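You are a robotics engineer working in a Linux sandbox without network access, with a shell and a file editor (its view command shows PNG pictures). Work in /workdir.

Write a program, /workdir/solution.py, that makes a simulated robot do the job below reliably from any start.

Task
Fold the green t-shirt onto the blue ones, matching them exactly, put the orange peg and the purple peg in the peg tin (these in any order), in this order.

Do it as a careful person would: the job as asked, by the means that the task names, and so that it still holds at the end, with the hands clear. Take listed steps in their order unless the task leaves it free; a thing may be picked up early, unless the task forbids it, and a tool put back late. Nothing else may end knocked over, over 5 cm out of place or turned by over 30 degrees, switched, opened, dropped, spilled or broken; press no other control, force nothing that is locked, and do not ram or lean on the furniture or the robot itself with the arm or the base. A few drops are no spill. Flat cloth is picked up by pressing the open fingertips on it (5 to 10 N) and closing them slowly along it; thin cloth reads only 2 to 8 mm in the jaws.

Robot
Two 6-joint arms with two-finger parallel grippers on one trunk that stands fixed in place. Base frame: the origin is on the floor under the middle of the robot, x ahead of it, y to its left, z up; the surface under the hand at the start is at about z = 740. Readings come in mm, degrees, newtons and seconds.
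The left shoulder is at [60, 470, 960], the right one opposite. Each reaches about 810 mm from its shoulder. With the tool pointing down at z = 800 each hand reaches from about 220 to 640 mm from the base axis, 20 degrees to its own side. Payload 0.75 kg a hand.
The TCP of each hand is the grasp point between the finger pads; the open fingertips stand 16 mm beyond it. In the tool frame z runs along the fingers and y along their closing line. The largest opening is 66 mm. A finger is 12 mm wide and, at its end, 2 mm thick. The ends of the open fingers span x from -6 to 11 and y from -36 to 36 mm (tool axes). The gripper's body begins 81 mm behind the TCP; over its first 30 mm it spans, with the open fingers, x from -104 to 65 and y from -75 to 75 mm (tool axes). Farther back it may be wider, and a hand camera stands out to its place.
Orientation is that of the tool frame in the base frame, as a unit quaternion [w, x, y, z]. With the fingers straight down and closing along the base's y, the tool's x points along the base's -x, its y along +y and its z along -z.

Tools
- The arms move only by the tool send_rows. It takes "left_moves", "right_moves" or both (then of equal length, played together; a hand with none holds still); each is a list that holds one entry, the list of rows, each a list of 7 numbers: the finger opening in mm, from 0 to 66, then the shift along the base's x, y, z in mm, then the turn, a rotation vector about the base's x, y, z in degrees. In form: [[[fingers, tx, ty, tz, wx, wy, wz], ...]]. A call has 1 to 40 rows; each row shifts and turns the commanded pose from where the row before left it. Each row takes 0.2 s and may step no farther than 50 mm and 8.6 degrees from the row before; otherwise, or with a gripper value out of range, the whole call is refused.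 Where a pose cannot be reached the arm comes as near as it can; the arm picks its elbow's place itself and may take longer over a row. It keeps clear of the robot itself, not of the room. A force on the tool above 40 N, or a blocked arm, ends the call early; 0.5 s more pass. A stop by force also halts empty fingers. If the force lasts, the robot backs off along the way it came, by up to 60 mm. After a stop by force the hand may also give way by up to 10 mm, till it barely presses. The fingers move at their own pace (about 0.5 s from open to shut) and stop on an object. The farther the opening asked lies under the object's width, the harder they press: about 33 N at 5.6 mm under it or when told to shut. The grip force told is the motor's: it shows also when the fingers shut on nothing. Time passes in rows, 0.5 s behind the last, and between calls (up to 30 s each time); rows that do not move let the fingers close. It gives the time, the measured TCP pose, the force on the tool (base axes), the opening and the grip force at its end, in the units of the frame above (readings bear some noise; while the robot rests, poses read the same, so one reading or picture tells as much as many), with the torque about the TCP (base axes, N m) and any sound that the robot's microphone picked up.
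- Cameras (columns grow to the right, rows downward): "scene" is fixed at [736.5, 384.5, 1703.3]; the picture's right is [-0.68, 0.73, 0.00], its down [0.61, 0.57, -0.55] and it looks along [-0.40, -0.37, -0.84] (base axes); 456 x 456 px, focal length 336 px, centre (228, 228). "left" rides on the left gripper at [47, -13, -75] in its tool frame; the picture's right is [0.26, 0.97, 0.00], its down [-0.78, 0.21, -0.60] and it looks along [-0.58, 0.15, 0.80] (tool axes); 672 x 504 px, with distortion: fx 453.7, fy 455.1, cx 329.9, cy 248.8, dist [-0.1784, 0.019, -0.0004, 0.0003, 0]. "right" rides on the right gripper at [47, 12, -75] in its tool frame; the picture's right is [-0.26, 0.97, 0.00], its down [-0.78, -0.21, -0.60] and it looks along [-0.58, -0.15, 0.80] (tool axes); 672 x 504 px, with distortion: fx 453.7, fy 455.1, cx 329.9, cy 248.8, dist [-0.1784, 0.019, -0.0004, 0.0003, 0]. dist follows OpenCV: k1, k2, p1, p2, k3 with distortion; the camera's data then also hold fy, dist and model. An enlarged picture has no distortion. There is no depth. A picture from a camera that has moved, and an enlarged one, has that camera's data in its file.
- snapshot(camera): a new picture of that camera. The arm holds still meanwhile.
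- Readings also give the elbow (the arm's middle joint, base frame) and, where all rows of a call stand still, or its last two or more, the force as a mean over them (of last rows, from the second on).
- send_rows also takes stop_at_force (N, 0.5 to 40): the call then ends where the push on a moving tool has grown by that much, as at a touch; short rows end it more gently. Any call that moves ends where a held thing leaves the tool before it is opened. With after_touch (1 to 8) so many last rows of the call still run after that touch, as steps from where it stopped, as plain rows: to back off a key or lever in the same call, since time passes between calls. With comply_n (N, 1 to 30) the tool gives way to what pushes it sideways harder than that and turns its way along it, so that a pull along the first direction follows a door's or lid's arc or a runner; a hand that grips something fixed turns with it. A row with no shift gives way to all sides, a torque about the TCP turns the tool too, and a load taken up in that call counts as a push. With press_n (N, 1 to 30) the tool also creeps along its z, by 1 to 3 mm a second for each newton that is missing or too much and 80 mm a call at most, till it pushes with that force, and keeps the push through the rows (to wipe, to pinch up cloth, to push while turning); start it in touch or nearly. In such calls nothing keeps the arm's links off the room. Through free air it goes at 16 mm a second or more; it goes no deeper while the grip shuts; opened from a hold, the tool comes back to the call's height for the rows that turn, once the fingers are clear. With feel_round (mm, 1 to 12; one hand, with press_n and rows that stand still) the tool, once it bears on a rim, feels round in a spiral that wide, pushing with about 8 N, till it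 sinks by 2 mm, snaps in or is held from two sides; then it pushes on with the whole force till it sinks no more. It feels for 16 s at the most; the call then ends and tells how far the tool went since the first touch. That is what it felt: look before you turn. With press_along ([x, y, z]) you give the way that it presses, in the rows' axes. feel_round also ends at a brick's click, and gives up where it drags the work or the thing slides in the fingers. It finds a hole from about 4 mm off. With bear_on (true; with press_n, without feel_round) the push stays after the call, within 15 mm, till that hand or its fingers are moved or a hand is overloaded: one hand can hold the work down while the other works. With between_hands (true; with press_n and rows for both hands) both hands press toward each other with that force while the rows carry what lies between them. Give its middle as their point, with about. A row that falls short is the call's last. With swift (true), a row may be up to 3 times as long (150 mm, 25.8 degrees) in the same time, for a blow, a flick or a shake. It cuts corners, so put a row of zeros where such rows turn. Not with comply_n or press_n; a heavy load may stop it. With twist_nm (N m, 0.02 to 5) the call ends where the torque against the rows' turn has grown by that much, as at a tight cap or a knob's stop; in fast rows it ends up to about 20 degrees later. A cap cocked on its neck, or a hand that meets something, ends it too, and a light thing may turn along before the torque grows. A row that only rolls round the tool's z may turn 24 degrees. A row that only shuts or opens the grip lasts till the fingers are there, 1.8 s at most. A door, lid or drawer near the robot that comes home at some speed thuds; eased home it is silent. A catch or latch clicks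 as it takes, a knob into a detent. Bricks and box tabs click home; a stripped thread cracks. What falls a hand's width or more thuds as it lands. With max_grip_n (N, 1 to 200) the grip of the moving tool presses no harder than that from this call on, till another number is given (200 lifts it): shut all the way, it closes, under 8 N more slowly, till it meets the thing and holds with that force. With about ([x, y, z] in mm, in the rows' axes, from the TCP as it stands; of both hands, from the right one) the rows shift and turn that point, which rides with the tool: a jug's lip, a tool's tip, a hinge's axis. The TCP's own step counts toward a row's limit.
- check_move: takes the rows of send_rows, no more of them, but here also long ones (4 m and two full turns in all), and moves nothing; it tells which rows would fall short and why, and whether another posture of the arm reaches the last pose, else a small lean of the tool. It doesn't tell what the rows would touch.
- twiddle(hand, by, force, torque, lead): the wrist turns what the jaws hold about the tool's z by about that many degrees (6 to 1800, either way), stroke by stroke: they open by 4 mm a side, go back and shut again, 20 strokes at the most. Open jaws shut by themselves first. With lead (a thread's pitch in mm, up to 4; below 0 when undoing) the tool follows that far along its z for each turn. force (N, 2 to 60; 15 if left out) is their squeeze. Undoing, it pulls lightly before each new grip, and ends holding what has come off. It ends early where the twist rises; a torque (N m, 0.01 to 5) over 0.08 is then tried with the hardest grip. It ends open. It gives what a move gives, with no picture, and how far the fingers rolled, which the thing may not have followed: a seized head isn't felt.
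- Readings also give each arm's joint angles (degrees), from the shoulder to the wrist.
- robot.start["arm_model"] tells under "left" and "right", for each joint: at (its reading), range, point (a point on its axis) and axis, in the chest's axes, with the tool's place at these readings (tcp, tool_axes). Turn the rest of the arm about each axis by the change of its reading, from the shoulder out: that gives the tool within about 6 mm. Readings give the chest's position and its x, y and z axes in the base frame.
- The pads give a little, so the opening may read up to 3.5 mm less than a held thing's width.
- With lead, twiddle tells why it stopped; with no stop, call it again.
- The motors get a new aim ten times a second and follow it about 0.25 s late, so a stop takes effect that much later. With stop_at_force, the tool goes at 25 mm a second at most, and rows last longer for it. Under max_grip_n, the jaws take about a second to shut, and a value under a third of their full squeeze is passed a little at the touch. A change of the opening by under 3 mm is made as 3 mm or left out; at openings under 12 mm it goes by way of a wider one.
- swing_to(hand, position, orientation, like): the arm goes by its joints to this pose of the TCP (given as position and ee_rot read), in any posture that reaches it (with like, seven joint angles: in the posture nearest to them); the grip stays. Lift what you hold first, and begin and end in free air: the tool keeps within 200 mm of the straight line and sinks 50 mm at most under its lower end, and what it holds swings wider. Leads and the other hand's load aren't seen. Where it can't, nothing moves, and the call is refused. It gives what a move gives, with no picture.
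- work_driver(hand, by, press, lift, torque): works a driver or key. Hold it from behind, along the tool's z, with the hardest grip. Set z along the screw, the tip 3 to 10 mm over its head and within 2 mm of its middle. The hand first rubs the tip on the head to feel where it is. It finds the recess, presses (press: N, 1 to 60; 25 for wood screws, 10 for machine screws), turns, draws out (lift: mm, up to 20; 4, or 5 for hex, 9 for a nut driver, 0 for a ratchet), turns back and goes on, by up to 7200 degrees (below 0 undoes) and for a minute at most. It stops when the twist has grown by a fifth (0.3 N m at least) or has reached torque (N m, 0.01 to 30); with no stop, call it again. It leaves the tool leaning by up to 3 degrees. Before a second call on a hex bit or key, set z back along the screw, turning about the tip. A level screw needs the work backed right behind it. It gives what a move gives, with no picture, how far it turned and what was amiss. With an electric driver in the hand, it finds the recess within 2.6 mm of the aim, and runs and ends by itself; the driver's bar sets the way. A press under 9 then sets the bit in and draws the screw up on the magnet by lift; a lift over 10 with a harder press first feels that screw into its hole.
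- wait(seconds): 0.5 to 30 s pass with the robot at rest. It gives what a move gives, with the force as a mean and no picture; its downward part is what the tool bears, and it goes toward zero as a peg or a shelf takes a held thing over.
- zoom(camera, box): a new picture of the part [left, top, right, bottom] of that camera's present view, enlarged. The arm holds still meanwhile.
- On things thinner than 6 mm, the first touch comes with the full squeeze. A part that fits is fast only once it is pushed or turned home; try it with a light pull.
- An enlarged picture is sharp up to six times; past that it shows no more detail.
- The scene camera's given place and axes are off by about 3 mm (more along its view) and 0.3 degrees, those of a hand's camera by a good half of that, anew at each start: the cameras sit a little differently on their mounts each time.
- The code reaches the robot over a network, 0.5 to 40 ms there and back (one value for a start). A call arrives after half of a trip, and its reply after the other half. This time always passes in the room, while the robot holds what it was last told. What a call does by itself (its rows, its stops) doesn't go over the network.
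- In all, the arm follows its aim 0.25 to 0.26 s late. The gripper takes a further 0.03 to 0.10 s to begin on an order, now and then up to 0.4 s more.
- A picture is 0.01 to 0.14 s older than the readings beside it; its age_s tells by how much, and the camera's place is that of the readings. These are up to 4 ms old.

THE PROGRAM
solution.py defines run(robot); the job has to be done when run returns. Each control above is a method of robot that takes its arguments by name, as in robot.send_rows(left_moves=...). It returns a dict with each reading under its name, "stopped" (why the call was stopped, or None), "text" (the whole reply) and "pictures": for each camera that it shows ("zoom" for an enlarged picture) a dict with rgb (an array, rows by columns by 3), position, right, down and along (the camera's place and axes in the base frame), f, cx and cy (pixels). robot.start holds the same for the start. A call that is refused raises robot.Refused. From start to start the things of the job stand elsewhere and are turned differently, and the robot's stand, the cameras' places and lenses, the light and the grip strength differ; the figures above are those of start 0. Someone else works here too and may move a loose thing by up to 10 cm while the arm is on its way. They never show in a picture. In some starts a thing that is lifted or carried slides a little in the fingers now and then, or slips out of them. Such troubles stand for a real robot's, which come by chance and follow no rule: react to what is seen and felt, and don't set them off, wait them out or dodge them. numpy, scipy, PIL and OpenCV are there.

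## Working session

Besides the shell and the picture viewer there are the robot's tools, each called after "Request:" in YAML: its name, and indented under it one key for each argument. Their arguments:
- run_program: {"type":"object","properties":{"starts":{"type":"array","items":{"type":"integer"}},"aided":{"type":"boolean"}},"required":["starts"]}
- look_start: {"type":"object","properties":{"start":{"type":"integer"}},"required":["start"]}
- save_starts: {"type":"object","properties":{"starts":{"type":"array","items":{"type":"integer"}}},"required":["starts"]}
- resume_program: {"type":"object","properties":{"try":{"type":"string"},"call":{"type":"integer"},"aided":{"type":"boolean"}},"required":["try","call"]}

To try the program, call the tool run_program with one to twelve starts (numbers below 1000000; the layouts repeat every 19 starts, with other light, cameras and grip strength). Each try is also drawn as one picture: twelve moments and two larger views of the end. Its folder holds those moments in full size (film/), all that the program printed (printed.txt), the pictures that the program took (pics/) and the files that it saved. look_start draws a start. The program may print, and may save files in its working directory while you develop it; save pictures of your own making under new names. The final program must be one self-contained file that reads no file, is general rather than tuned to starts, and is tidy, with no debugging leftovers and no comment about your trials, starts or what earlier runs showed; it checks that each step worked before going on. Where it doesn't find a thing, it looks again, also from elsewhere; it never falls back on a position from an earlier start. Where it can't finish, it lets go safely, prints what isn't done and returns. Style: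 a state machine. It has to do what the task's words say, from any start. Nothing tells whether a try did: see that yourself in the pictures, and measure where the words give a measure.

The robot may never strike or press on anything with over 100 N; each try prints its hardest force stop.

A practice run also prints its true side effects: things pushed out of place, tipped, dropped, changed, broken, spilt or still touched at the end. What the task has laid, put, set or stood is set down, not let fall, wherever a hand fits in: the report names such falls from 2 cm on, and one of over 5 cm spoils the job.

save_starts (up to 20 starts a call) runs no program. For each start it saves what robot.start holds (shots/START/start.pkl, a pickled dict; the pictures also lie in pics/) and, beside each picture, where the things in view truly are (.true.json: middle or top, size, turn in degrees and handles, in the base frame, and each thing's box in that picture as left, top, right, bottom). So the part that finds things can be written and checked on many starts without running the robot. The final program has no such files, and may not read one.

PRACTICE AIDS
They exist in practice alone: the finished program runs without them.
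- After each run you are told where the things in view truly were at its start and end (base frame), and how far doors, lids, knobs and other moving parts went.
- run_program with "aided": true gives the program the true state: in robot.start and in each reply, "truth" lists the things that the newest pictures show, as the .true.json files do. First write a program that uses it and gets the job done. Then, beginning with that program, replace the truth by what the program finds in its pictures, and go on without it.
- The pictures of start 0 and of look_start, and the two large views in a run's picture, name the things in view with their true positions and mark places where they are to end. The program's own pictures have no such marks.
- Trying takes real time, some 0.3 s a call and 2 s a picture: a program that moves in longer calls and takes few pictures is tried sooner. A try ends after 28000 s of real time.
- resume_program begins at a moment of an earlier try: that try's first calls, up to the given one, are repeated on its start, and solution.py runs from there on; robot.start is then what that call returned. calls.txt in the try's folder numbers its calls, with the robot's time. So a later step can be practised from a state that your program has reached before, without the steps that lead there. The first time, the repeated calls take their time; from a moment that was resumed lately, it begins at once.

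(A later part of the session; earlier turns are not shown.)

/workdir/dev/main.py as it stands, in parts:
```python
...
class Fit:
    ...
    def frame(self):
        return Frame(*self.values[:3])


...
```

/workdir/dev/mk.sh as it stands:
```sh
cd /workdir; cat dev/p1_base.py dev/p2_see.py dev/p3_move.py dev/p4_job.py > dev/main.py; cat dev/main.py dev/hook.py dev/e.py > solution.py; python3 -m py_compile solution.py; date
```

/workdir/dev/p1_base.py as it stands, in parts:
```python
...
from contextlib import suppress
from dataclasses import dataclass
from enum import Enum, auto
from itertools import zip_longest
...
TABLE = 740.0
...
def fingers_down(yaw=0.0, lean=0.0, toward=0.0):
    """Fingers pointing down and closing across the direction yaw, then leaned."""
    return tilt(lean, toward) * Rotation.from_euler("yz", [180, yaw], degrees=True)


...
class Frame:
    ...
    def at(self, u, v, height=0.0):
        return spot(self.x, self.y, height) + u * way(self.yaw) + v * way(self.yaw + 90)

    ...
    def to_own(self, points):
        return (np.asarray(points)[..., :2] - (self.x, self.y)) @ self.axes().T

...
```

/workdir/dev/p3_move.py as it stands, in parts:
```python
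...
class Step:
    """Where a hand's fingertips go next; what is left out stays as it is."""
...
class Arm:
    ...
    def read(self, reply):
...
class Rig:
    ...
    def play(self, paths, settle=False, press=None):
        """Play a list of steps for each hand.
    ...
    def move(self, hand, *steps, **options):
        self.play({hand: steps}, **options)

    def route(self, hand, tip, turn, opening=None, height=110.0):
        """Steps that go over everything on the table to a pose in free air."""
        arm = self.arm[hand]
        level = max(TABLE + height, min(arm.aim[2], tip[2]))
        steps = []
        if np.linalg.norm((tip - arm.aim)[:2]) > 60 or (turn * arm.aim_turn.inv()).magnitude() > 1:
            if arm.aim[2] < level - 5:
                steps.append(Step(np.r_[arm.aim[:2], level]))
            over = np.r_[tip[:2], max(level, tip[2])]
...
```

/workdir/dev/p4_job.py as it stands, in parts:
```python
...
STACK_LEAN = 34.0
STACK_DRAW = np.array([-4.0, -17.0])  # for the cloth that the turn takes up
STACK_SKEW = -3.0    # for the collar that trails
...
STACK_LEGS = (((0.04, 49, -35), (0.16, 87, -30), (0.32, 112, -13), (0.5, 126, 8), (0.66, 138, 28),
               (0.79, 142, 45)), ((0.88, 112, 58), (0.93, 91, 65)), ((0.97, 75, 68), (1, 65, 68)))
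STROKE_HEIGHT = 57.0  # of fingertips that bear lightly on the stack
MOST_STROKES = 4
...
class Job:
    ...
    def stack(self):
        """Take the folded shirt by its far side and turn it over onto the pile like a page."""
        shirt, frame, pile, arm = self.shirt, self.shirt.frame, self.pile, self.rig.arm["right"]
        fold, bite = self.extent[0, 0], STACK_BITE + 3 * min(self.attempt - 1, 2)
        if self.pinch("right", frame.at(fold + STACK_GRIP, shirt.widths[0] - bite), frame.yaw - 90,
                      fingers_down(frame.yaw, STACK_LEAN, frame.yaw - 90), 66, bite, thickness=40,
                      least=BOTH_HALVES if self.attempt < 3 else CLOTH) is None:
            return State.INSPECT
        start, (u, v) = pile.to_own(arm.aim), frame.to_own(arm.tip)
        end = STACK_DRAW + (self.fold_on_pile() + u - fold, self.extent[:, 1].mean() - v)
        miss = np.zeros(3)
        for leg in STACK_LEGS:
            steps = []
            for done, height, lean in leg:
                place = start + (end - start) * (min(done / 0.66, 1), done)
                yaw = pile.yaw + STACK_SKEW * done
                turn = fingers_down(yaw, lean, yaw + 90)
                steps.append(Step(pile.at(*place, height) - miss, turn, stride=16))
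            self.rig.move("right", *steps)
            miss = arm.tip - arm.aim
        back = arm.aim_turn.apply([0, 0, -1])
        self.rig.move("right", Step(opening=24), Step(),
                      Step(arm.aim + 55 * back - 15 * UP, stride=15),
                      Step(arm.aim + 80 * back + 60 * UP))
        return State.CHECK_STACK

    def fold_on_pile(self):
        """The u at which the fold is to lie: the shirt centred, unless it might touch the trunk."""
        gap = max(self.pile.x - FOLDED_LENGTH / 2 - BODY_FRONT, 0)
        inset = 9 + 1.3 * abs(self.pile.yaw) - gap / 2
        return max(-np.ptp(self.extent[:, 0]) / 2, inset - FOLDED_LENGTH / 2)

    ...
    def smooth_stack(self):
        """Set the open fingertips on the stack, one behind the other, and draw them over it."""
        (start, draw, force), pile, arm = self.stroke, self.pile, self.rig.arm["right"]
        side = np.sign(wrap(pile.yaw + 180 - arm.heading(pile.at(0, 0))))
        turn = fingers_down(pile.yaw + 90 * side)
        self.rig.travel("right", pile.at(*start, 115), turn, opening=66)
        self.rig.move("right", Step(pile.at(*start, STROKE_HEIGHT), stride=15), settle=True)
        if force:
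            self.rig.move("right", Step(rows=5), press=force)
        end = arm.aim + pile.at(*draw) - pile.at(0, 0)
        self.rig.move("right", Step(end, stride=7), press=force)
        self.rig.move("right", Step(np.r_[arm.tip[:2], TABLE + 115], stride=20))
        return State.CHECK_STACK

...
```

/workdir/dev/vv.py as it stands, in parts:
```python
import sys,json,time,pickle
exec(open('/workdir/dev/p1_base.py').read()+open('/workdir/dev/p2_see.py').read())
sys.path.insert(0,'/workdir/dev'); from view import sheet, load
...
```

```bash
cd /workdir; cat dev/hook.py dev/judge.py dev/strk.py dev/tidy.py; ls tries | tail -15
```

```text
# ======== dev hooks
import os, re, pickle, glob, time, traceback, json
from PIL import Image
np.set_printoptions(precision=0, suppress=True, linewidth=200)
START=int(re.search(r'start(\d+)',os.getcwd()).group(1)); VAR=START//19
LOG=open('log.txt','w'); CLOCK=[0.]; TRUTH={}; NV=[0]; JOB=[None]
def log(*a): LOG.write(f'{CLOCK[0]:6.1f} '+' '.join(map(str,a))+'\n'); LOG.flush()
print=log
class Spy:
    def __init__(s,robot): s.r=robot; s.start=robot.start; s.Refused=robot.Refused; s.n=0; s.take(s.start)
    def take(s,r):
        CLOCK[0]=r.get('clock',CLOCK[0]); s.last=r; seen={}
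        for o in r.get('truth') or []:
            if o['name'] not in seen or o.get('centre',[0,0,0])[2]>seen[o['name']].get('centre',[0,0,0])[2]: seen[o['name']]=o
        TRUTH.update(seen); return r
    def __getattr__(s,k):
        f=getattr(s.r,k)
        def g(**kw): s.n+=1; return s.take(f(**kw))
        return g
def wrapf(obj,name,after):
    f=getattr(obj,name) if not isinstance(obj,dict) else obj[name]
    def g(*a,**k):
        r=f(*a,**k); after(r,*a,**k); return r
    if isinstance(obj,dict): obj[name]=g
    else: setattr(obj,name,g)
import sys
def caller():
    f=sys._getframe(2); out=[]
    while f and len(out)<2:
        if f.f_code.co_name not in ('g','move','play','_play','_move','<lambda>','views','find','<dictcomp>','follow'): out.append(f.f_code.co_name)
        f=f.f_back
    return '<'.join(out)
_play0=Rig.play
def _play(s,paths,**k):
    why=''
    try: _play0(s,paths,**k)
    except Stopped as e: why='STOP '+str(e)[:150]; raise
    finally:
        for h in paths:
            a=s.arm[h]; log(f"  {caller()} {h[0]} tip={a.tip} e={a.tip-a.aim} Fz={a.push:.0f} w={a.width}{' press' if k.get('press') else ''}",why)
    if PEEK and sys._getframe(2).f_code.co_name in PEEK:
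        s.robot.zoom(camera='scene',box=[0,100,200,300]); o=TRUTH.get('green t-shirt',{}); log('PEEK',o.get('centre'),tshirt(),tblue())
PEEK=[]; SPLIT=[]
_move0=Rig.move
def _move(s,hand,*steps,**k):
    if SPLIT and sys._getframe(1).f_code.co_name=='stack' and len(steps)>5:
        for st in steps:
            _move0(s,hand,st,**k); p=JOB[0].pile
            px=project(s.scene,p.at(0,60,60)); im=s.robot.zoom(camera='scene',box=[int(px[0]-65),int(px[1]-65),int(px[0]+65),int(px[1]+65)])['pictures']['zoom']['rgb']
            NV[0]+=1; Image.fromarray(im).save(f'top_{NV[0]:02d}_flip.png'); log('PEEK',tshirt(),tblue())
    else: _move0(s,hand,*steps,**k)
Rig.move=_move
Rig.play=_play
def save(v,name,polys=(),pts=None):
    im=v.rgb.copy()
    for Q in polys: cv2.polylines(im,[np.int32((Q-v.corner)[:,::-1])],True,(255,255,255),1)
    if pts is not None and len(pts): q=np.int32(pts-v.corner); im[q[:,0],q[:,1]]=(255,0,255)
    NV[0]+=1; Image.fromarray(im[::-1,::-1]).save(f'top_{NV[0]:02d}_{name}.png')
def fr(f): return 'None' if f is None else f'({f.x:.0f},{f.y:.0f},{f.yaw:.1f})'
def tshirt():
    o=TRUTH.get('green t-shirt')
    return '' if not o else f"| true c {o['centre'][:2]} hem {o['own_corners'][0]} {o['own_corners'][1]} neck {o['neck']} top {o['top_z']}".replace('.0','')
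def tblue():
    o=TRUTH.get('folded blue t-shirt')
    return '' if not o else f"blue {o['centre'][:2]} {o['yaw']}".replace('.0','')
def _solid(r,v,c,solid,yaws=None):
    o=TRUTH.get({'blue':'folded blue t-shirt','red':'peg tin'}.get(c,c+' peg'),{})
    log('SEE',c,'hand' if v.eye[2]<1300 else 'scene',fr(r),'| true',o.get('centre'),o.get('yaw'))
    if c=='blue' and v.eye[2]<1300: pickle.dump(v.__dict__,open('pileview.pkl','wb'))
    if r is None or v.eye[2]<1300 or c=='blue': save(v,c,[v.silhouette(solid,r)] if r else [])
def _shirt(r,v,stage):
    name=stage.shape.__name__[:-6]
    if r is None: log('SEE',name,None); save(v,name); return
    log('SEE',name,fr(r.frame),r.widths,f'share {r.share:.2f}','reach %.0f %.0f'%(r.hem_reach('left'),r.hem_reach('right')) if stage is STRIP else '',tshirt()); save(v,name,[r.outline()])
def _over(r,v,p):
    end=sys._getframe(2).f_code.co_name=='check_stack'; name='end' if end else 'extent'
    log('SEE',name,'' if r is None else f'{r.ravel()} size {r[1]-r[0]}','frame',fr(p),tshirt(),tblue())
    if end: json.dump(dict(truth=TRUTH,pile=(p.x,p.y,p.yaw)),open('end.json','w'))
    pt=v.patches('green',1500)
    if pt: np.save(name+'.npy',v.points(pt[0]))
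    save(v,name,[p.to_base(np.array([(114.5,94.5),(114.5,-94.5),(-114.5,-94.5),(-114.5,94.5)]))])
def _again(r,v,t):
    o=TRUTH.get('peg tin',{}); log('SEE tin again',fr(r),'prior',fr(t),'| true',o.get('centre'),o.get('yaw')); save(v,'tin',[v.silhouette(TIN,r or t)],v.rim(v.all_patches('red',120)))
def _shift(r,v,outline): log('SEE shift',r); save(v,'shift',[outline+(r[:2] if r is not None else 0)],shirt_rim(v))
def _edge(r,v,edge,inward): log('SEE edge',r); save(v,'shift',[Frame(*(edge+(0 if r is None else r))[:2],inward).to_base([(0,-40),(0,40)])],shirt_rim(v))
def _pa(r,v,p): log('SEE pile again',fr(r),'prior',fr(p),tblue()); pickle.dump((v.__dict__,enc(p),TRUTH),open(f'endview{NV[0]}.pkl','wb'))
G=globals(); wrapf(G,'see_held_side',lambda r,v,p:log('SEE creases',r.creases,'edge %.0f'%r.edge,'SEE showing',r.showing)); wrapf(G,'see_pile_again',_pa); wrapf(G,'see_edge',_edge); wrapf(G,'see_solid',_solid); wrapf(G,'see_shirt',_shirt); wrapf(G,'see_shift',_shift); wrapf(G,'see_extent',_over); wrapf(G,'see_tin_again',_again)
wrapf(Job,'next_stroke',lambda r,j,sh:log('STROKE','none' if r is None else ('P' if r[2] else 'L')+'(%.0f,%.0f)'%tuple(r[1]),'fold %.0f want %.0f'%(j.extent[0,0],j.fold_on_pile())))
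wrapf(G,'see_in_tin',lambda r,v,t,c:log('IN TIN',c,r,TRUTH.get(c+' peg',{}).get('centre')))
wrapf(Rig,'calibrate',lambda r,s,si,f:log('CAL',r,[len(x[-1]) for x in si],*[np.array2string(a,precision=1) for a in (s.arm['left'].offsets,s.arm['right'].offsets,s.scene_error[0],s.scene_error[1].as_rotvec(degrees=True)*10)]))
STAGES=[OPEN,ONE_SIDE,STRIP,PACKET]
def enc(v):
    if isinstance(v,Frame): return dict(F=(v.x,v.y,v.yaw))
    if isinstance(v,Stage): return dict(G=[x is v for x in STAGES].index(True))
    if isinstance(v,Shirt): return dict(S=enc([v.stage,v.frame,v.widths,v.share]))
    return type(v)(enc(x) for x in v) if isinstance(v,(list,tuple)) else v
def dec(v):
    if isinstance(v,dict): return Frame(*v['F']) if 'F' in v else STAGES[v['G']] if 'G' in v else Shirt(*dec(v['S']),np.zeros((1,2)))
    return type(v)(dec(x) for x in v) if isinstance(v,(list,tuple)) else v
def mark(job,state):
    d=dict(clock=CLOCK[0],state=state.name,scene=job.rig.scene,serr=job.rig.scene_error,arms={h:dict(a.__dict__) for h,a in job.rig.arm.items()},
           job={k:enc(v) for k,v in job.__dict__.items() if k not in('rig','visits')})
    try:
        if state.name not in('INSPECT','CLEAR_PEGS','CENTRE_SHIRT','CALIBRATE'): pickle.dump(d,open(f'mark_{job.rig.robot.n}.pkl','wb'))
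    except Exception as e: log('no mark',e)
    log('STATE',state.name,'call',job.rig.robot.n)
for _s in State:
    if hasattr(Job,_s.name.lower()):
        def _mk(st,f):
            def g(s):
                if st.name in STOP_AT: raise Trouble('dev stop')
                mark(s,st); r=f(s); return JUMP.get(st.name,r)
            return g
        setattr(Job,_s.name.lower(),_mk(_s,getattr(Job,_s.name.lower())))
STOP_AT=[]; JUMP={}; P={}; FIRST=[State.CALIBRATE]
def run(robot):
    spy=Spy(robot)
    try:
        setup(); G.update(P); log({k:v for k,v in P.items() if np.isscalar(v)})
        if spy.start['clock']>0.5:
            d=min((pickle.load(open(f,'rb')) for f in glob.glob(f'/workdir/runs/{RESUME[0]}_start{START}/mark_*.pkl')),key=lambda d:abs(d['clock']-spy.start['clock']))
            job=Job.__new__(Job); job.rig=Rig.__new__(Rig); job.rig.robot=spy; job.rig.scene=d['scene']; job.rig.scene_error=d['serr']; job.rig.arm={}
            for h,a in d['arms'].items(): job.rig.arm[h]=Arm.__new__(Arm); job.rig.arm[h].__dict__.update(a)
            for k,v in d['job'].items(): setattr(job,k,dec(v))
            job.visits=Counter(); FIRST[0]=State[P.get('FROM',d['state'])]; log('resumed',d['clock'],d['state'])
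        else: job=Job(spy)
        JOB[0]=job; job.run(FIRST[0]); log('FINISHED')
    except Trouble as t:
        log('TROUBLE',t,job.undone())
        if 'dev stop' not in str(t): job.let_go()
    except Exception: log(traceback.format_exc()[-900:])
RESUME=['*']
"""python3 dev/judge.py RUN : measures + sheet from the pictures of runs without hooks"""
import sys,glob,json,re; sys.path.insert(0,'/workdir/dev')
exec(open('/workdir/dev/main.py').read())
from PIL import Image
from view import sheet
def load(f):
    d=json.load(open(f)); p={k:(np.array(v) if isinstance(v,list) else v) for k,v in d.items()}; p['rgb']=np.array(Image.open(f[:-4]+'png').convert('RGB')); return p
fs=[]; rows=[]
for d in sorted(glob.glob(f'/workdir/runs/{sys.argv[1]}_*'),key=lambda d:int(d.split('start')[1])):
    s=d.split('start')[1]; O=[]
    for f in sorted(glob.glob(d+'/pics/*_right.json')):
        j=json.load(open(f))
        if j['along'][2]<-.95 and j['position'][2]>1130 and j['position'][1]<-100: O.append(f)
    P=[load(f) for f in O]; top=P[-1]['position']
    same=[p for p in P if np.linalg.norm((p['position']-top)[:2])<45]
    isb=[bool(TopView(p,around(top,190),30).patches('blue',22000)) for p in same]
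    blue=[p for p,b in zip(same,isb) if b][-1]; ends=[p for p,b in zip(same,isb) if not b]
    v=TopView(blue,around(top,190),30); pile=see_pile(v); rim=v.rim(v.patches('blue',9000)[0],PILE.grounds)[::3]
    def miss(x): return from_polygon(v.eye[:2]+(rim-v.eye[:2])*(1+x[3]/400),v.silhouette(PILE,Frame(*x[:3])))[0]
    x=least_squares(miss,[pile.x,pile.y,pile.yaw,0],loss='cauchy',f_scale=3).x; pile=Frame(*x[:3]); dz=x[3]-4
    out=[]
    for k,p in enumerate((ends[0],ends[-1])):
        p=dict(p,position=p['position']+dz*UP); v=TopView(p,around(top,190),55); q=see_pile_again(v,pile); e=see_extent(v,q); hs=see_held_side(v,q); sh=hs.showing
        im=v.rgb.copy(); cv2.polylines(im,[np.int32((q.to_base(FOLDED/2*np.array([(1,1),(1,-1),(-1,-1),(-1,1)]))-v.corner)[:,::-1])],True,(255,255,255),1)
        im=np.ascontiguousarray(im[::-1,::-1][30:-30,30:-30]); cv2.putText(im,s+('' if k else ' flip'),(3,16),0,.55,(0,0,0),2)
        if k or len(sys.argv)>2: fs.append(im)
    Q=q.to_own(v.points(v.patches('green',9000)[0])); r=cv2.minAreaRect(np.float32(Q)); ov=np.r_[-FOLDED/2-e[0],e[1]-FOLDED/2]
    print(s,int(s)%19,'strokes',len(ends)-1,'over n,r,f,l',np.round(ov).astype(int),'size',np.round(e[1]-e[0]).astype(int),'yaw %.0f'%((r[2]+45)%90-45),'fill %.2f'%(len(Q)/r[1][0]/r[1][1]),'showing %.0f'%sh,'creases',hs.creases,'dz %.0f'%dz)
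    rows.append(np.r_[ov,e[1]-e[0],sh])
print('mean',np.round(np.mean(rows,0),1),'sd',np.round(np.std(rows,0),1))
sheet(fs,'/workdir/pics/v.png',w=266 if len(sys.argv)>2 else 380,n=6 if len(sys.argv)>2 else 4)
"""python3 dev/strk.py RUN : each sideways stroke's heights, travel and effect"""
import sys,glob,re,numpy as np
nums=lambda s:np.array([float(x) for x in re.findall(r'-?\d+\.?\d*',s)]); rows=[]
for run in sys.argv[1:]:
  for d in sorted(glob.glob(f'/workdir/runs/{run}_*')):
    L=open(d+'/log.txt').read(); parts=L.split('STATE SMOOTH_STACK')
    def meas(t):
        e=nums(re.findall(r'SEE end \[(.*?)\]',t)[k]); return (e[1]+e[3])/2,float(re.findall(r'SEE showing (\S+)',t)[k]),e[3]
    for a,b in zip(parts,parts[1:]):
        k=-1; m0=meas(a); k=0; m1=meas(b); S=[l for l in b.split('STATE')[0].split('\n') if 'tip=' in l and 'travel' not in l]
        T=[nums(re.search(r'tip=\[(.*?)\]',l).group(1)) for l in S]; F=[float(re.search(r'Fz=(\S+)',l).group(1)) for l in S]
        if abs(T[-2][1]-T[-3][1])<abs(T[-2][0]-T[-3][0]): continue
        rows.append((T[-3][2]+T[-2][2],'%s %s %s z %3.0f %3.0f F %2.0f %2.0f len %2.0f | v %+3.0f -> %+3.0f  s %2.0f -> %2.0f  left %+3.0f'%(run,d[-3:],'P' if 'press' in S[-2] else 'L',T[-3][2]-740,T[-2][2]-740,F[-3],F[-2],T[-3][1]-T[-2][1],m0[0],m1[0],m0[1],m1[1],m1[2]-m0[2])))
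print(*[r[1] for r in sorted(rows)],sep='\n')
import sys,glob,re,numpy as np
for d in sorted(glob.glob(f'/workdir/runs/{sys.argv[1]}_*'),key=lambda d:int(d.split('start')[1])):
    L=open(d+'/log.txt').read(); s=int(d.split('start')[1]); T=L[L.find('STATE STACK'):]
    st=""; w=[x for x in re.findall(r'pinch<stack.* w=([\d.]+)',T) if float(x)<15]; out=[]
    for l in T.split('\n'):
        if 'SEE end' in l:
            m=re.search(r'SEE end \[(.*?)\]',l)
            if m:
                e=[float(t) for t in m.group(1).split()]; top=re.search(r'top (\d+)',l)
                out.append('n%+.0f f%+.0f v%+.0f w%.0f'%(-114.5-e[0],e[2]-114.5,(e[1]+e[3])/2,e[3]-e[1])+(' z'+top.group(1)[1:] if top else ''))
        if 'SEE showing' in l: out.append('s%.0f'%float(l.split()[-1])+(' c'+l.split()[3] if 'creases' in l else ''))
        if 'STROKE' in l: st=l.split()[2]
        if 'STATE SMOOTH' in l: out.append('>'+st+'>')
        if 'STATE NUDGE' in l: out.append('>N>')
        if 'STOP' in l: out.append('STOP')
        if 'TROUBLE' in l and 'dev stop' not in l: out.append(l)
    x=re.findall(r'SEE extent .*? size \[(.*?)\]',L)
    print(s,s%19,*re.findall(r': (-?[\d.]+)',L.split('\n')[0]),'pk',x[-1].split()[1] if x else '','w',*w,'|',*out)ls: cannot access 'tries': No such file or directory
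```

```bash
cd /workdir; python3 dev/tidy.py 050; python3 dev/strk.py 050; d=$(ls -d runs/050_*616); sed -n '/STATE STACK/,$p' $d/log.txt | cut -c1-150
```

```text
608 0 pk 171. w 7.0 | n-16 f+4 v+7 w184 z23 s7 c20 >L(0,-24)> n-16 f+4 v-10 w187 z17 s5 c12
609 1 pk 185. w 7.8 | n-8 f+4 v+4 w191 z21 s9 c74 >L(0,-28)> n-8 f+2 v-14 w192 z19 s5 c23
613 5 pk 181. w 6.6 | n-10 f-4 v-6 w194 z22 s8 c0 >L(0,-14)> n-10 f-6 v-6 w194 z22 s0 c0
614 6 pk 182. w 7.7 | n-12 f+4 v+2 w191 z22 s0 c194 >L(0,-14)> n-14 f+4 v-1 w192 z20 s0 c99
616 8 pk 186. w 8.3 | n-12 f+2 v-3 w192 z28 s11 c24 >L(0,-19)> n-12 f+4 v-29 w190 z17 s8 c187
617 9 pk 174. w 8.0 | n-10 f-0 v+0 w191 z28 s13 c1 >L(0,-25)> n-6 f-0 v-2 w187 z16 s0 c11
618 10 pk 182. w 7.8 | n-14 f+10 v+4 w192 z20 s7 c0 >L(0,-24)> n-12 f+10 v+1 w196 z13 s0 c0
619 11 pk 172. w 3.3 5.0 8.2 | n-18 f+6 v-5 w188 z35 s22 c241 >L(0,-16)> n-12 f+6 v-7 w188 z34 s19 c3 >P(0,-17)> n-14 f+8 v-13 w186 z31 s16 c10
620 12 pk 168. w 8.6 | n-16 f+6 v-8 w179 z28 s13 c151 >L(0,-14)> n-14 f+6 v-11 w182 z22 s11 c44
621 13 pk 184. w 8.1 | n-20 f+6 v+6 w196 z34 s15 c146 >L(0,-33)> n-16 f+8 v-1 w196 z15 s6 c48
625 17 pk 168. w 7.5 | n-10 f+2 v+0 w187 z29 s15 c0 >L(0,-25)> n-10 f+4 v-0 w187 z20 s11 c24
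626 18 pk 176. w 7.4 | n-24 f+10 v+4 w188 z30 s14 c3 >L(0,-30)> n-24 f+12 v-6 w192 z18 s0 c32 >P(-32,0)> n-18 f+6 v-5 w190 z21 s0 c170
050 616 L z  49  48 F 30 18 len 18 | v  -3 -> -29  s 11 ->  8  left -27
050 609 L z  49  50 F 28 10 len 20 | v  +4 -> -14  s  9 ->  5  left -17
050 608 L z  51  52 F  9  3 len 21 | v  +7 -> -10  s  7 ->  5  left -16
050 620 L z  51  52 F 10  1 len 12 | v  -8 -> -11  s 13 -> 11  left  -1
050 619 P z  51  53 F  7  4 len 17 | v  -7 -> -13  s 19 -> 16  left  -7
050 613 L z  52  56 F  4 -1 len 13 | v  -6 ->  -6  s  8 ->  0  left  +0
050 618 L z  52  57 F  4  1 len 22 | v  +4 ->  +1  s  7 ->  0  left  -1
050 617 L z  53  59 F  5  1 len 25 | v  +0 ->  -2  s 13 ->  0  left  -5
050 626 L z  53  59 F  6  1 len 29 | v  +4 ->  -6  s 14 ->  0  left  -8
050 619 L z  55  58 F  4  0 len 15 | v  -5 ->  -7  s 22 -> 19  left  -2
050 621 L z  54  59 F  3  1 len 33 | v  +6 ->  -1  s 15 ->  6  left  -7
050 625 L z  54  59 F  4 -1 len 23 | v  +0 ->  -0  s 15 -> 11  left  -1
050 614 L z  56  59 F  3  1 len 13 | v  +2 ->  -1  s  0 ->  0  left  -2
 198.1 STATE STACK call 112
 204.8   travel<pinch r tip=[ 339. -157.  840.] e=[ 3.  5. -3.] Fz=1 w=66.1 
 205.9   pinch<stack r tip=[ 337. -162.  814.] e=[ 0. -1. -5.] Fz=2 w=66.1 
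 205.9 SEE edge [ 0.  7. -0.]
 207.5   touch_down<pinch r tip=[ 342. -148.  769.] e=[5. 6. 3.] Fz=1 w=66.1 
 209.1   touch_down<pinch r tip=[ 342. -147.  758.] e=[5. 7. 2.] Fz=8 w=65.2 press 
 210.8   pinch<stack r tip=[ 342. -174.  747.] e=[5. 8. 6.] Fz=6 w=8.3 
 215.9   stack<run r tip=[ 335. -441.  879.] e=[ 8.  1. -3.] Fz=0 w=7.6 
 217.5   stack<run r tip=[ 328. -494.  828.] e=[11. -5. -6.] Fz=2 w=7.6 
 218.4   stack<run r tip=[ 326. -513.  806.] e=[13. -7. -4.] Fz=2 w=7.6 
 221.0   stack<run r tip=[ 309. -585.  899.] e=[ 4. -5. -2.] Fz=-4 w=23.6 
 221.0 STATE CHECK_STACK call 122
 228.8   travel<overhead_view r tip=[ 296. -436. 1095.] e=[-11.  -4.   3.] Fz=-3 w=65.5 
 228.8 SEE pile again (308,-432,-2.8) prior (308,-432,-2.8) blue [304, -436] -93
 228.8 SEE end [-103.  -99.  117.   93.] size [220. 192.] frame (308,-432,-2.8) | true c [304, -434] hem [392, -383, 787] [370, -521, 787] neck [414, 
 228.8 SEE creases 24 edge -83 SEE showing 11.0
 228.8 STROKE L(0,-19) fold -103 want -108
 228.8 STATE SMOOTH_STACK call 124
 232.6   travel<smooth_stack r tip=[ 290. -488.  842.] e=[  5.  -0. -13.] Fz=2 w=65.5 
 234.0   smooth_stack<run r tip=[ 295. -490.  789.] e=[10. -3. -8.] Fz=30 w=65.7 
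 235.1   smooth_stack<run r tip=[ 291. -508.  788.] e=[ 7. -2. -9.] Fz=18 w=65.2 
 236.3   smooth_stack<run r tip=[ 295. -510.  850.] e=[ 4. -2. -5.] Fz=-2 w=65.5 
 236.3 STATE CHECK_STACK call 128
 240.0   travel<overhead_view r tip=[ 296. -439. 1089.] e=[-12.  -6.  -3.] Fz=-3 w=65.5 
 240.0 SEE pile again (308,-432,-2.8) prior (308,-432,-2.8) blue [304, -436] -93
 240.0 SEE end [-103. -124.  119.   66.] size [222. 190.] frame (308,-432,-2.8) | true c [303, -462] hem [392, -412, 787] [370, -546, 771] neck [414, 
 240.0 SEE creases 187 edge -108 SEE showing 8.0
 240.0 STROKE none fold -103 want -108
 240.0 TROUBLE dev stop ['folding the green t-shirt neatly onto the blue ones', 'putting the orange peg in the tin', 'putting the purple peg in the ti
```

```bash
cd /workdir; mkdir -p dev/old50; cp dev/p?_*.py dev/old50/; python3 - <<'E'
import re
p='/workdir/dev/p1_base.py'; s=open(p).read()
s=s.replace("from dataclasses import dataclass\n","from dataclasses import dataclass, replace\n"); open(p,'w').write(s)
p='/workdir/dev/p3_move.py'; s=open(p).read()
s=s.replace('''        self.play({hand: steps}, **options)

''','''        self.play({hand: steps}, **options)

    def steer(self, hand, *legs):
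        """Play one list of steps after another, each shifted to make up for the last miss."""
        arm, miss = self.arm[hand], np.zeros(3)
        for leg in legs:
            self.move(hand, *(replace(step, tip=step.tip - miss) for step in leg))
            miss = arm.tip - arm.aim

''',1); open(p,'w').write(s)
p='/workdir/dev/p4_job.py'; s=open(p).read()
old=s[s.index("        start, (u, v) = pile.to_own(arm.aim), frame.to_own(arm.tip)"):s.index("        back = arm.aim_turn.apply([0, 0, -1])")]
new='''        start, (u, v) = pile.to_own(arm.aim), frame.to_own(arm.tip)
        end = STACK_DRAW + (self.fold_on_pile(17) + u - fold, self.extent[:, 1].mean() - v)

        def step(done, height, lean):
            place = start + (end - start) * (min(done / 0.66, 1), done)
            yaw = pile.yaw + STACK_SKEW * done
            return Step(pile.at(*place, height), fingers_down(yaw, lean, yaw + 90), stride=16)

        self.rig.steer("right", *([step(*pose) for pose in leg] for leg in STACK_LEGS))
'''
s=s.replace(old,new)
s=s.replace("def fold_on_pile(self):","def fold_on_pile(self, margin=9):").replace("inset = 9 + 1.3","inset = margin + 1.3")
s=s.replace("STACK_DRAW = np.array([-4.0, -17.0])  #","STACK_DRAW = np.array([-12.0, -14.0])  #")
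s=s.replace("STROKE_HEIGHT = 57.0","STROKE_HEIGHT = 54.5")
old=s[s.index('''        self.rig.move("right", Step(pile.at(*start, STROKE_HEIGHT), stride=15), settle=True)'''):s.index('''        self.rig.move("right", Step(np.r_[arm.tip[:2], TABLE + 115], stride=20))''')]
new='''        down = [[Step(pile.at(*start, STROKE_HEIGHT + over), stride=15)] for over in (32, 10, 0)]
        if force:
            self.rig.steer("right", *down)
            self.rig.move("right", Step(rows=5), press=force)
            end = arm.aim + pile.at(*draw) - pile.at(0, 0)
            self.rig.move("right", Step(end, stride=7), press=force)
        else:
            places = np.linspace(start, np.add(start, draw), 3)[1:]
            along = [[Step(pile.at(*place, STROKE_HEIGHT), stride=7)] for place in places]
            self.rig.steer("right", *down, *along)
'''
s=s.replace(old,new); open(p,'w').write(s)
E
sed -i "s/'travel','g'/'g'/" dev/hook.py; sed -i "s/('g','move','play',/('g','steer','move','play',/" dev/hook.py
cat > dev/e.py <<'E'
def setup():
    pass
E
sh dev/mk.sh; cat dev/fake.py | head -70; python3 dev/fake.py 8 2>&1 | tail -3; sed -n '/STATE STACK/,/FETCH/p' /tmp/x_start8/log.txt | cut -c1-140 | head -50
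```

```text
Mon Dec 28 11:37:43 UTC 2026
"""offline kinematic dry run: python3 dev/fake.py LAYOUT  (ideal arm, pictures are the start's)"""
import sys,os,pickle,builtins,copy
k=int(sys.argv[1]); d=f'/tmp/x_start{k}'; os.makedirs(d,exist_ok=True); os.chdir(d); os.system('rm -f top_* mark_*')
exec(open('/workdir/solution.py').read())
class Fake:
    class Refused(Exception): pass
    def __init__(s):
        s.start=pickle.load(open(f'/workdir/shots/{k%19}/start.pkl','rb')); s.r=dict(s.start); s.k={h:Arm(h,s.start) for h in SIDE}; s.worst=0
    def send_rows(s,**kw):
        for h in SIDE:
            for r in kw.get(h+'_moves',[[]])[0]:
                assert np.linalg.norm(r[1:4])<=50 and np.linalg.norm(r[4:])<=8.6 and 0<=r[0]<=66,r
            if h+'_moves' in kw:
                a=JOB[0].rig.arm[h]; p,R,_=a.forward(a.aim_joints); q=Rotation.from_matrix(R).as_quat(); n=len(kw[h+'_moves'][0])
                s.r[h+'_position']=list(p); s.r[h+'_ee_rot']=[q[3],*q[:3]]; j=np.zeros(7); j[JOINTS]=a.aim_joints; s.r[h+'_joint angles']=list(j)
                s.r[h+'_width']=max(a.opening,15 if JOB[0].stacked else 7)
        s.r['clock']+=.2*n+.5; return dict(s.r)
    def zoom(s,**kw): return dict(pictures=dict(zoom=s.start['pictures']['scene']))
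    def snapshot(s,camera): return dict(pictures={camera:s.start['pictures']['scene']})
_row=Arm.row
def row(s,tip,turn,o):
    q0=s.aim_joints.copy(); r=_row(s,tip,turn,o); p,R,_=s.forward(s.aim_joints); e=np.linalg.norm(p+R@FINGERTIPS-tip); er=np.degrees((Rotation.from_matrix(R)*s.within_reach(tip,turn)[1].inv()).magnitude())
    c=tip+Rotation.from_matrix(R).apply(HAND_CORNERS); hit=((c[:,0]<190)&(c[:,2]<848)).any() or c[:,2].min()<748
    if e>2 or er>3 or hit or np.abs(s.aim_joints-q0).max()>26: log('   !!',s.hand,tip,s.aim_joints,f'e={e:.0f} er={er:.0f} dq={np.abs(s.aim_joints-q0).max():.0f} hit={hit} low={c[:,2].min():.0f}')
    return r
Arm.row=row
_fs=see_shirt
def see_shirt(v,stage):
    s=JOB[0]
    if stage is OPEN:
        r=_fs(v,stage)
        if s.shirt is not None: r.frame=s.shirt.frame.shifted(s.pull_needed())
        return r
    f=s.shirt.frame; mid=v.corner+np.array(v.hue.shape)/2
    return Shirt(stage,f if stage is not PACKET else Frame(*mid,s.pile.yaw if s.pile else f.yaw),np.array([88.]*stage.widths),1,np.zeros((1,2))+500)
Job.room_for=lambda s,p:100
Rig.calibrate=lambda *a:True
see_edge=lambda *a:np.zeros(3)
see_shift=lambda *a:np.zeros(3)
see_extent=lambda *a:np.array([[-110,-95.],[110,95]])
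see_pile_again=lambda v,p:p
_spl=see_pile
see_pile=lambda v:JOB[0].pile or _spl(v)
see_tin_again=lambda v,t:t
see_in_tin=lambda v,t,c:c==JOB[0].peg[0]
PG={}
_fp=Job.find_peg
def fp(s,c):
    if c not in PG: PG[c]=_fp(s,c)
    s.rig.park(PEG_REGIONS[0]); return PG[c]
Job.find_peg=fp
_sp=see_peg
see_peg=lambda v,c:PG.get(c) or _sp(v,c)
_set=Job.set_peg
def sp(s,h,place): _set(s,h,place); PG[s.peg[0]]=Frame(*place[:2],PG[s.peg[0]].yaw)
Job.set_peg=sp
_np=Arm.note_press
def np_(s):
    if s.aim[2]>TABLE+55: s.tip=s.tip-50*UP; s.push=0
    _np(s)
Arm.note_press=np_
if len(sys.argv)>2: FIRST[0]=State[sys.argv[2]]
run(Fake())
 142.7 STATE STACK call 88
 149.0   travel<pinch r tip=[ 333. -161.  843.] e=[-0. -0.  0.] Fz=0 w=66.0 
 149.9   pinch<stack r tip=[ 333. -161.  818.] e=[-0. -0. -0.] Fz=0 w=66.0 
 151.2   touch_down<pinch r tip=[ 333. -161.  765.] e=[-0. -0. -0.] Fz=0 w=66.0 
 152.7   touch_down<pinch r tip=[ 333. -161.  765.] e=[-0. -0.  0.] Fz=0 w=66.0 press 
 154.4   pinch<stack r tip=[ 331. -188.  751.] e=[-0. -0.  0.] Fz=0 w=7 
 159.3   stack<run r tip=[ 318. -430.  882.] e=[ 0. -0. -0.] Fz=0 w=7 
 160.8   stack<run r tip=[ 315. -473.  831.] e=[-0.  0.  0.] Fz=0 w=7 
 161.9   stack<run r tip=[ 314. -494.  805.] e=[-0.  0.  0.] Fz=0 w=7 
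 164.2   stack<run r tip=[ 305. -568.  895.] e=[-0.  0. -0.] Fz=0 w=24.0 
 164.2 STATE CHECK_STACK call 98
 171.5   travel<overhead_view r tip=[ 296. -435. 1092.] e=[-0.  0.  0.] Fz=0 w=66.0 
 171.5 SEE creases 0 edge -150 SEE showing 0.0
 171.5 STROKE L(0,-14) fold -110 want -101
 171.5 STATE SMOOTH_STACK call 100
 175.2   travel<smooth_stack r tip=[ 267. -561.  855.] e=[-0.  0. -0.] Fz=0 w=66.0 
 176.1   smooth_stack<run r tip=[ 267. -561.  826.] e=[-0.  0. -0.] Fz=0 w=66.0 
 177.0   smooth_stack<run r tip=[ 267. -561.  805.] e=[-0.  0. -0.] Fz=0 w=66.0 
 177.7   smooth_stack<run r tip=[ 267. -561.  795.] e=[-0.  0. -0.] Fz=0 w=66.0 
 178.4   smooth_stack<run r tip=[ 266. -568.  795.] e=[-0.  0. -0.] Fz=0 w=66.0 
 179.1   smooth_stack<run r tip=[ 266. -575.  794.] e=[-0.  0. -0.] Fz=0 w=66.0 
 180.4   smooth_stack<run r tip=[ 266. -575.  855.] e=[-0.  0. -0.] Fz=0 w=66.0 
 180.4 STATE CHECK_STACK call 107
 184.1   travel<overhead_view r tip=[ 296. -435. 1092.] e=[-0. -0. -0.] Fz=0 w=66.0 
 184.1 SEE creases 0 edge -150 SEE showing 0.0
 184.1 STROKE none fold -110 want -101
 184.1 STATE FETCH_PEG call 109
```

```bash
cd /workdir; cp dev/main.py solution.py; cp dev/main.py dev/final_b.py; awk 'length>100' solution.py | wc -l; python3 -m pyflakes solution.py 2>&1 | head
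```

```text
0
python3.13: No module named pyflakes
```

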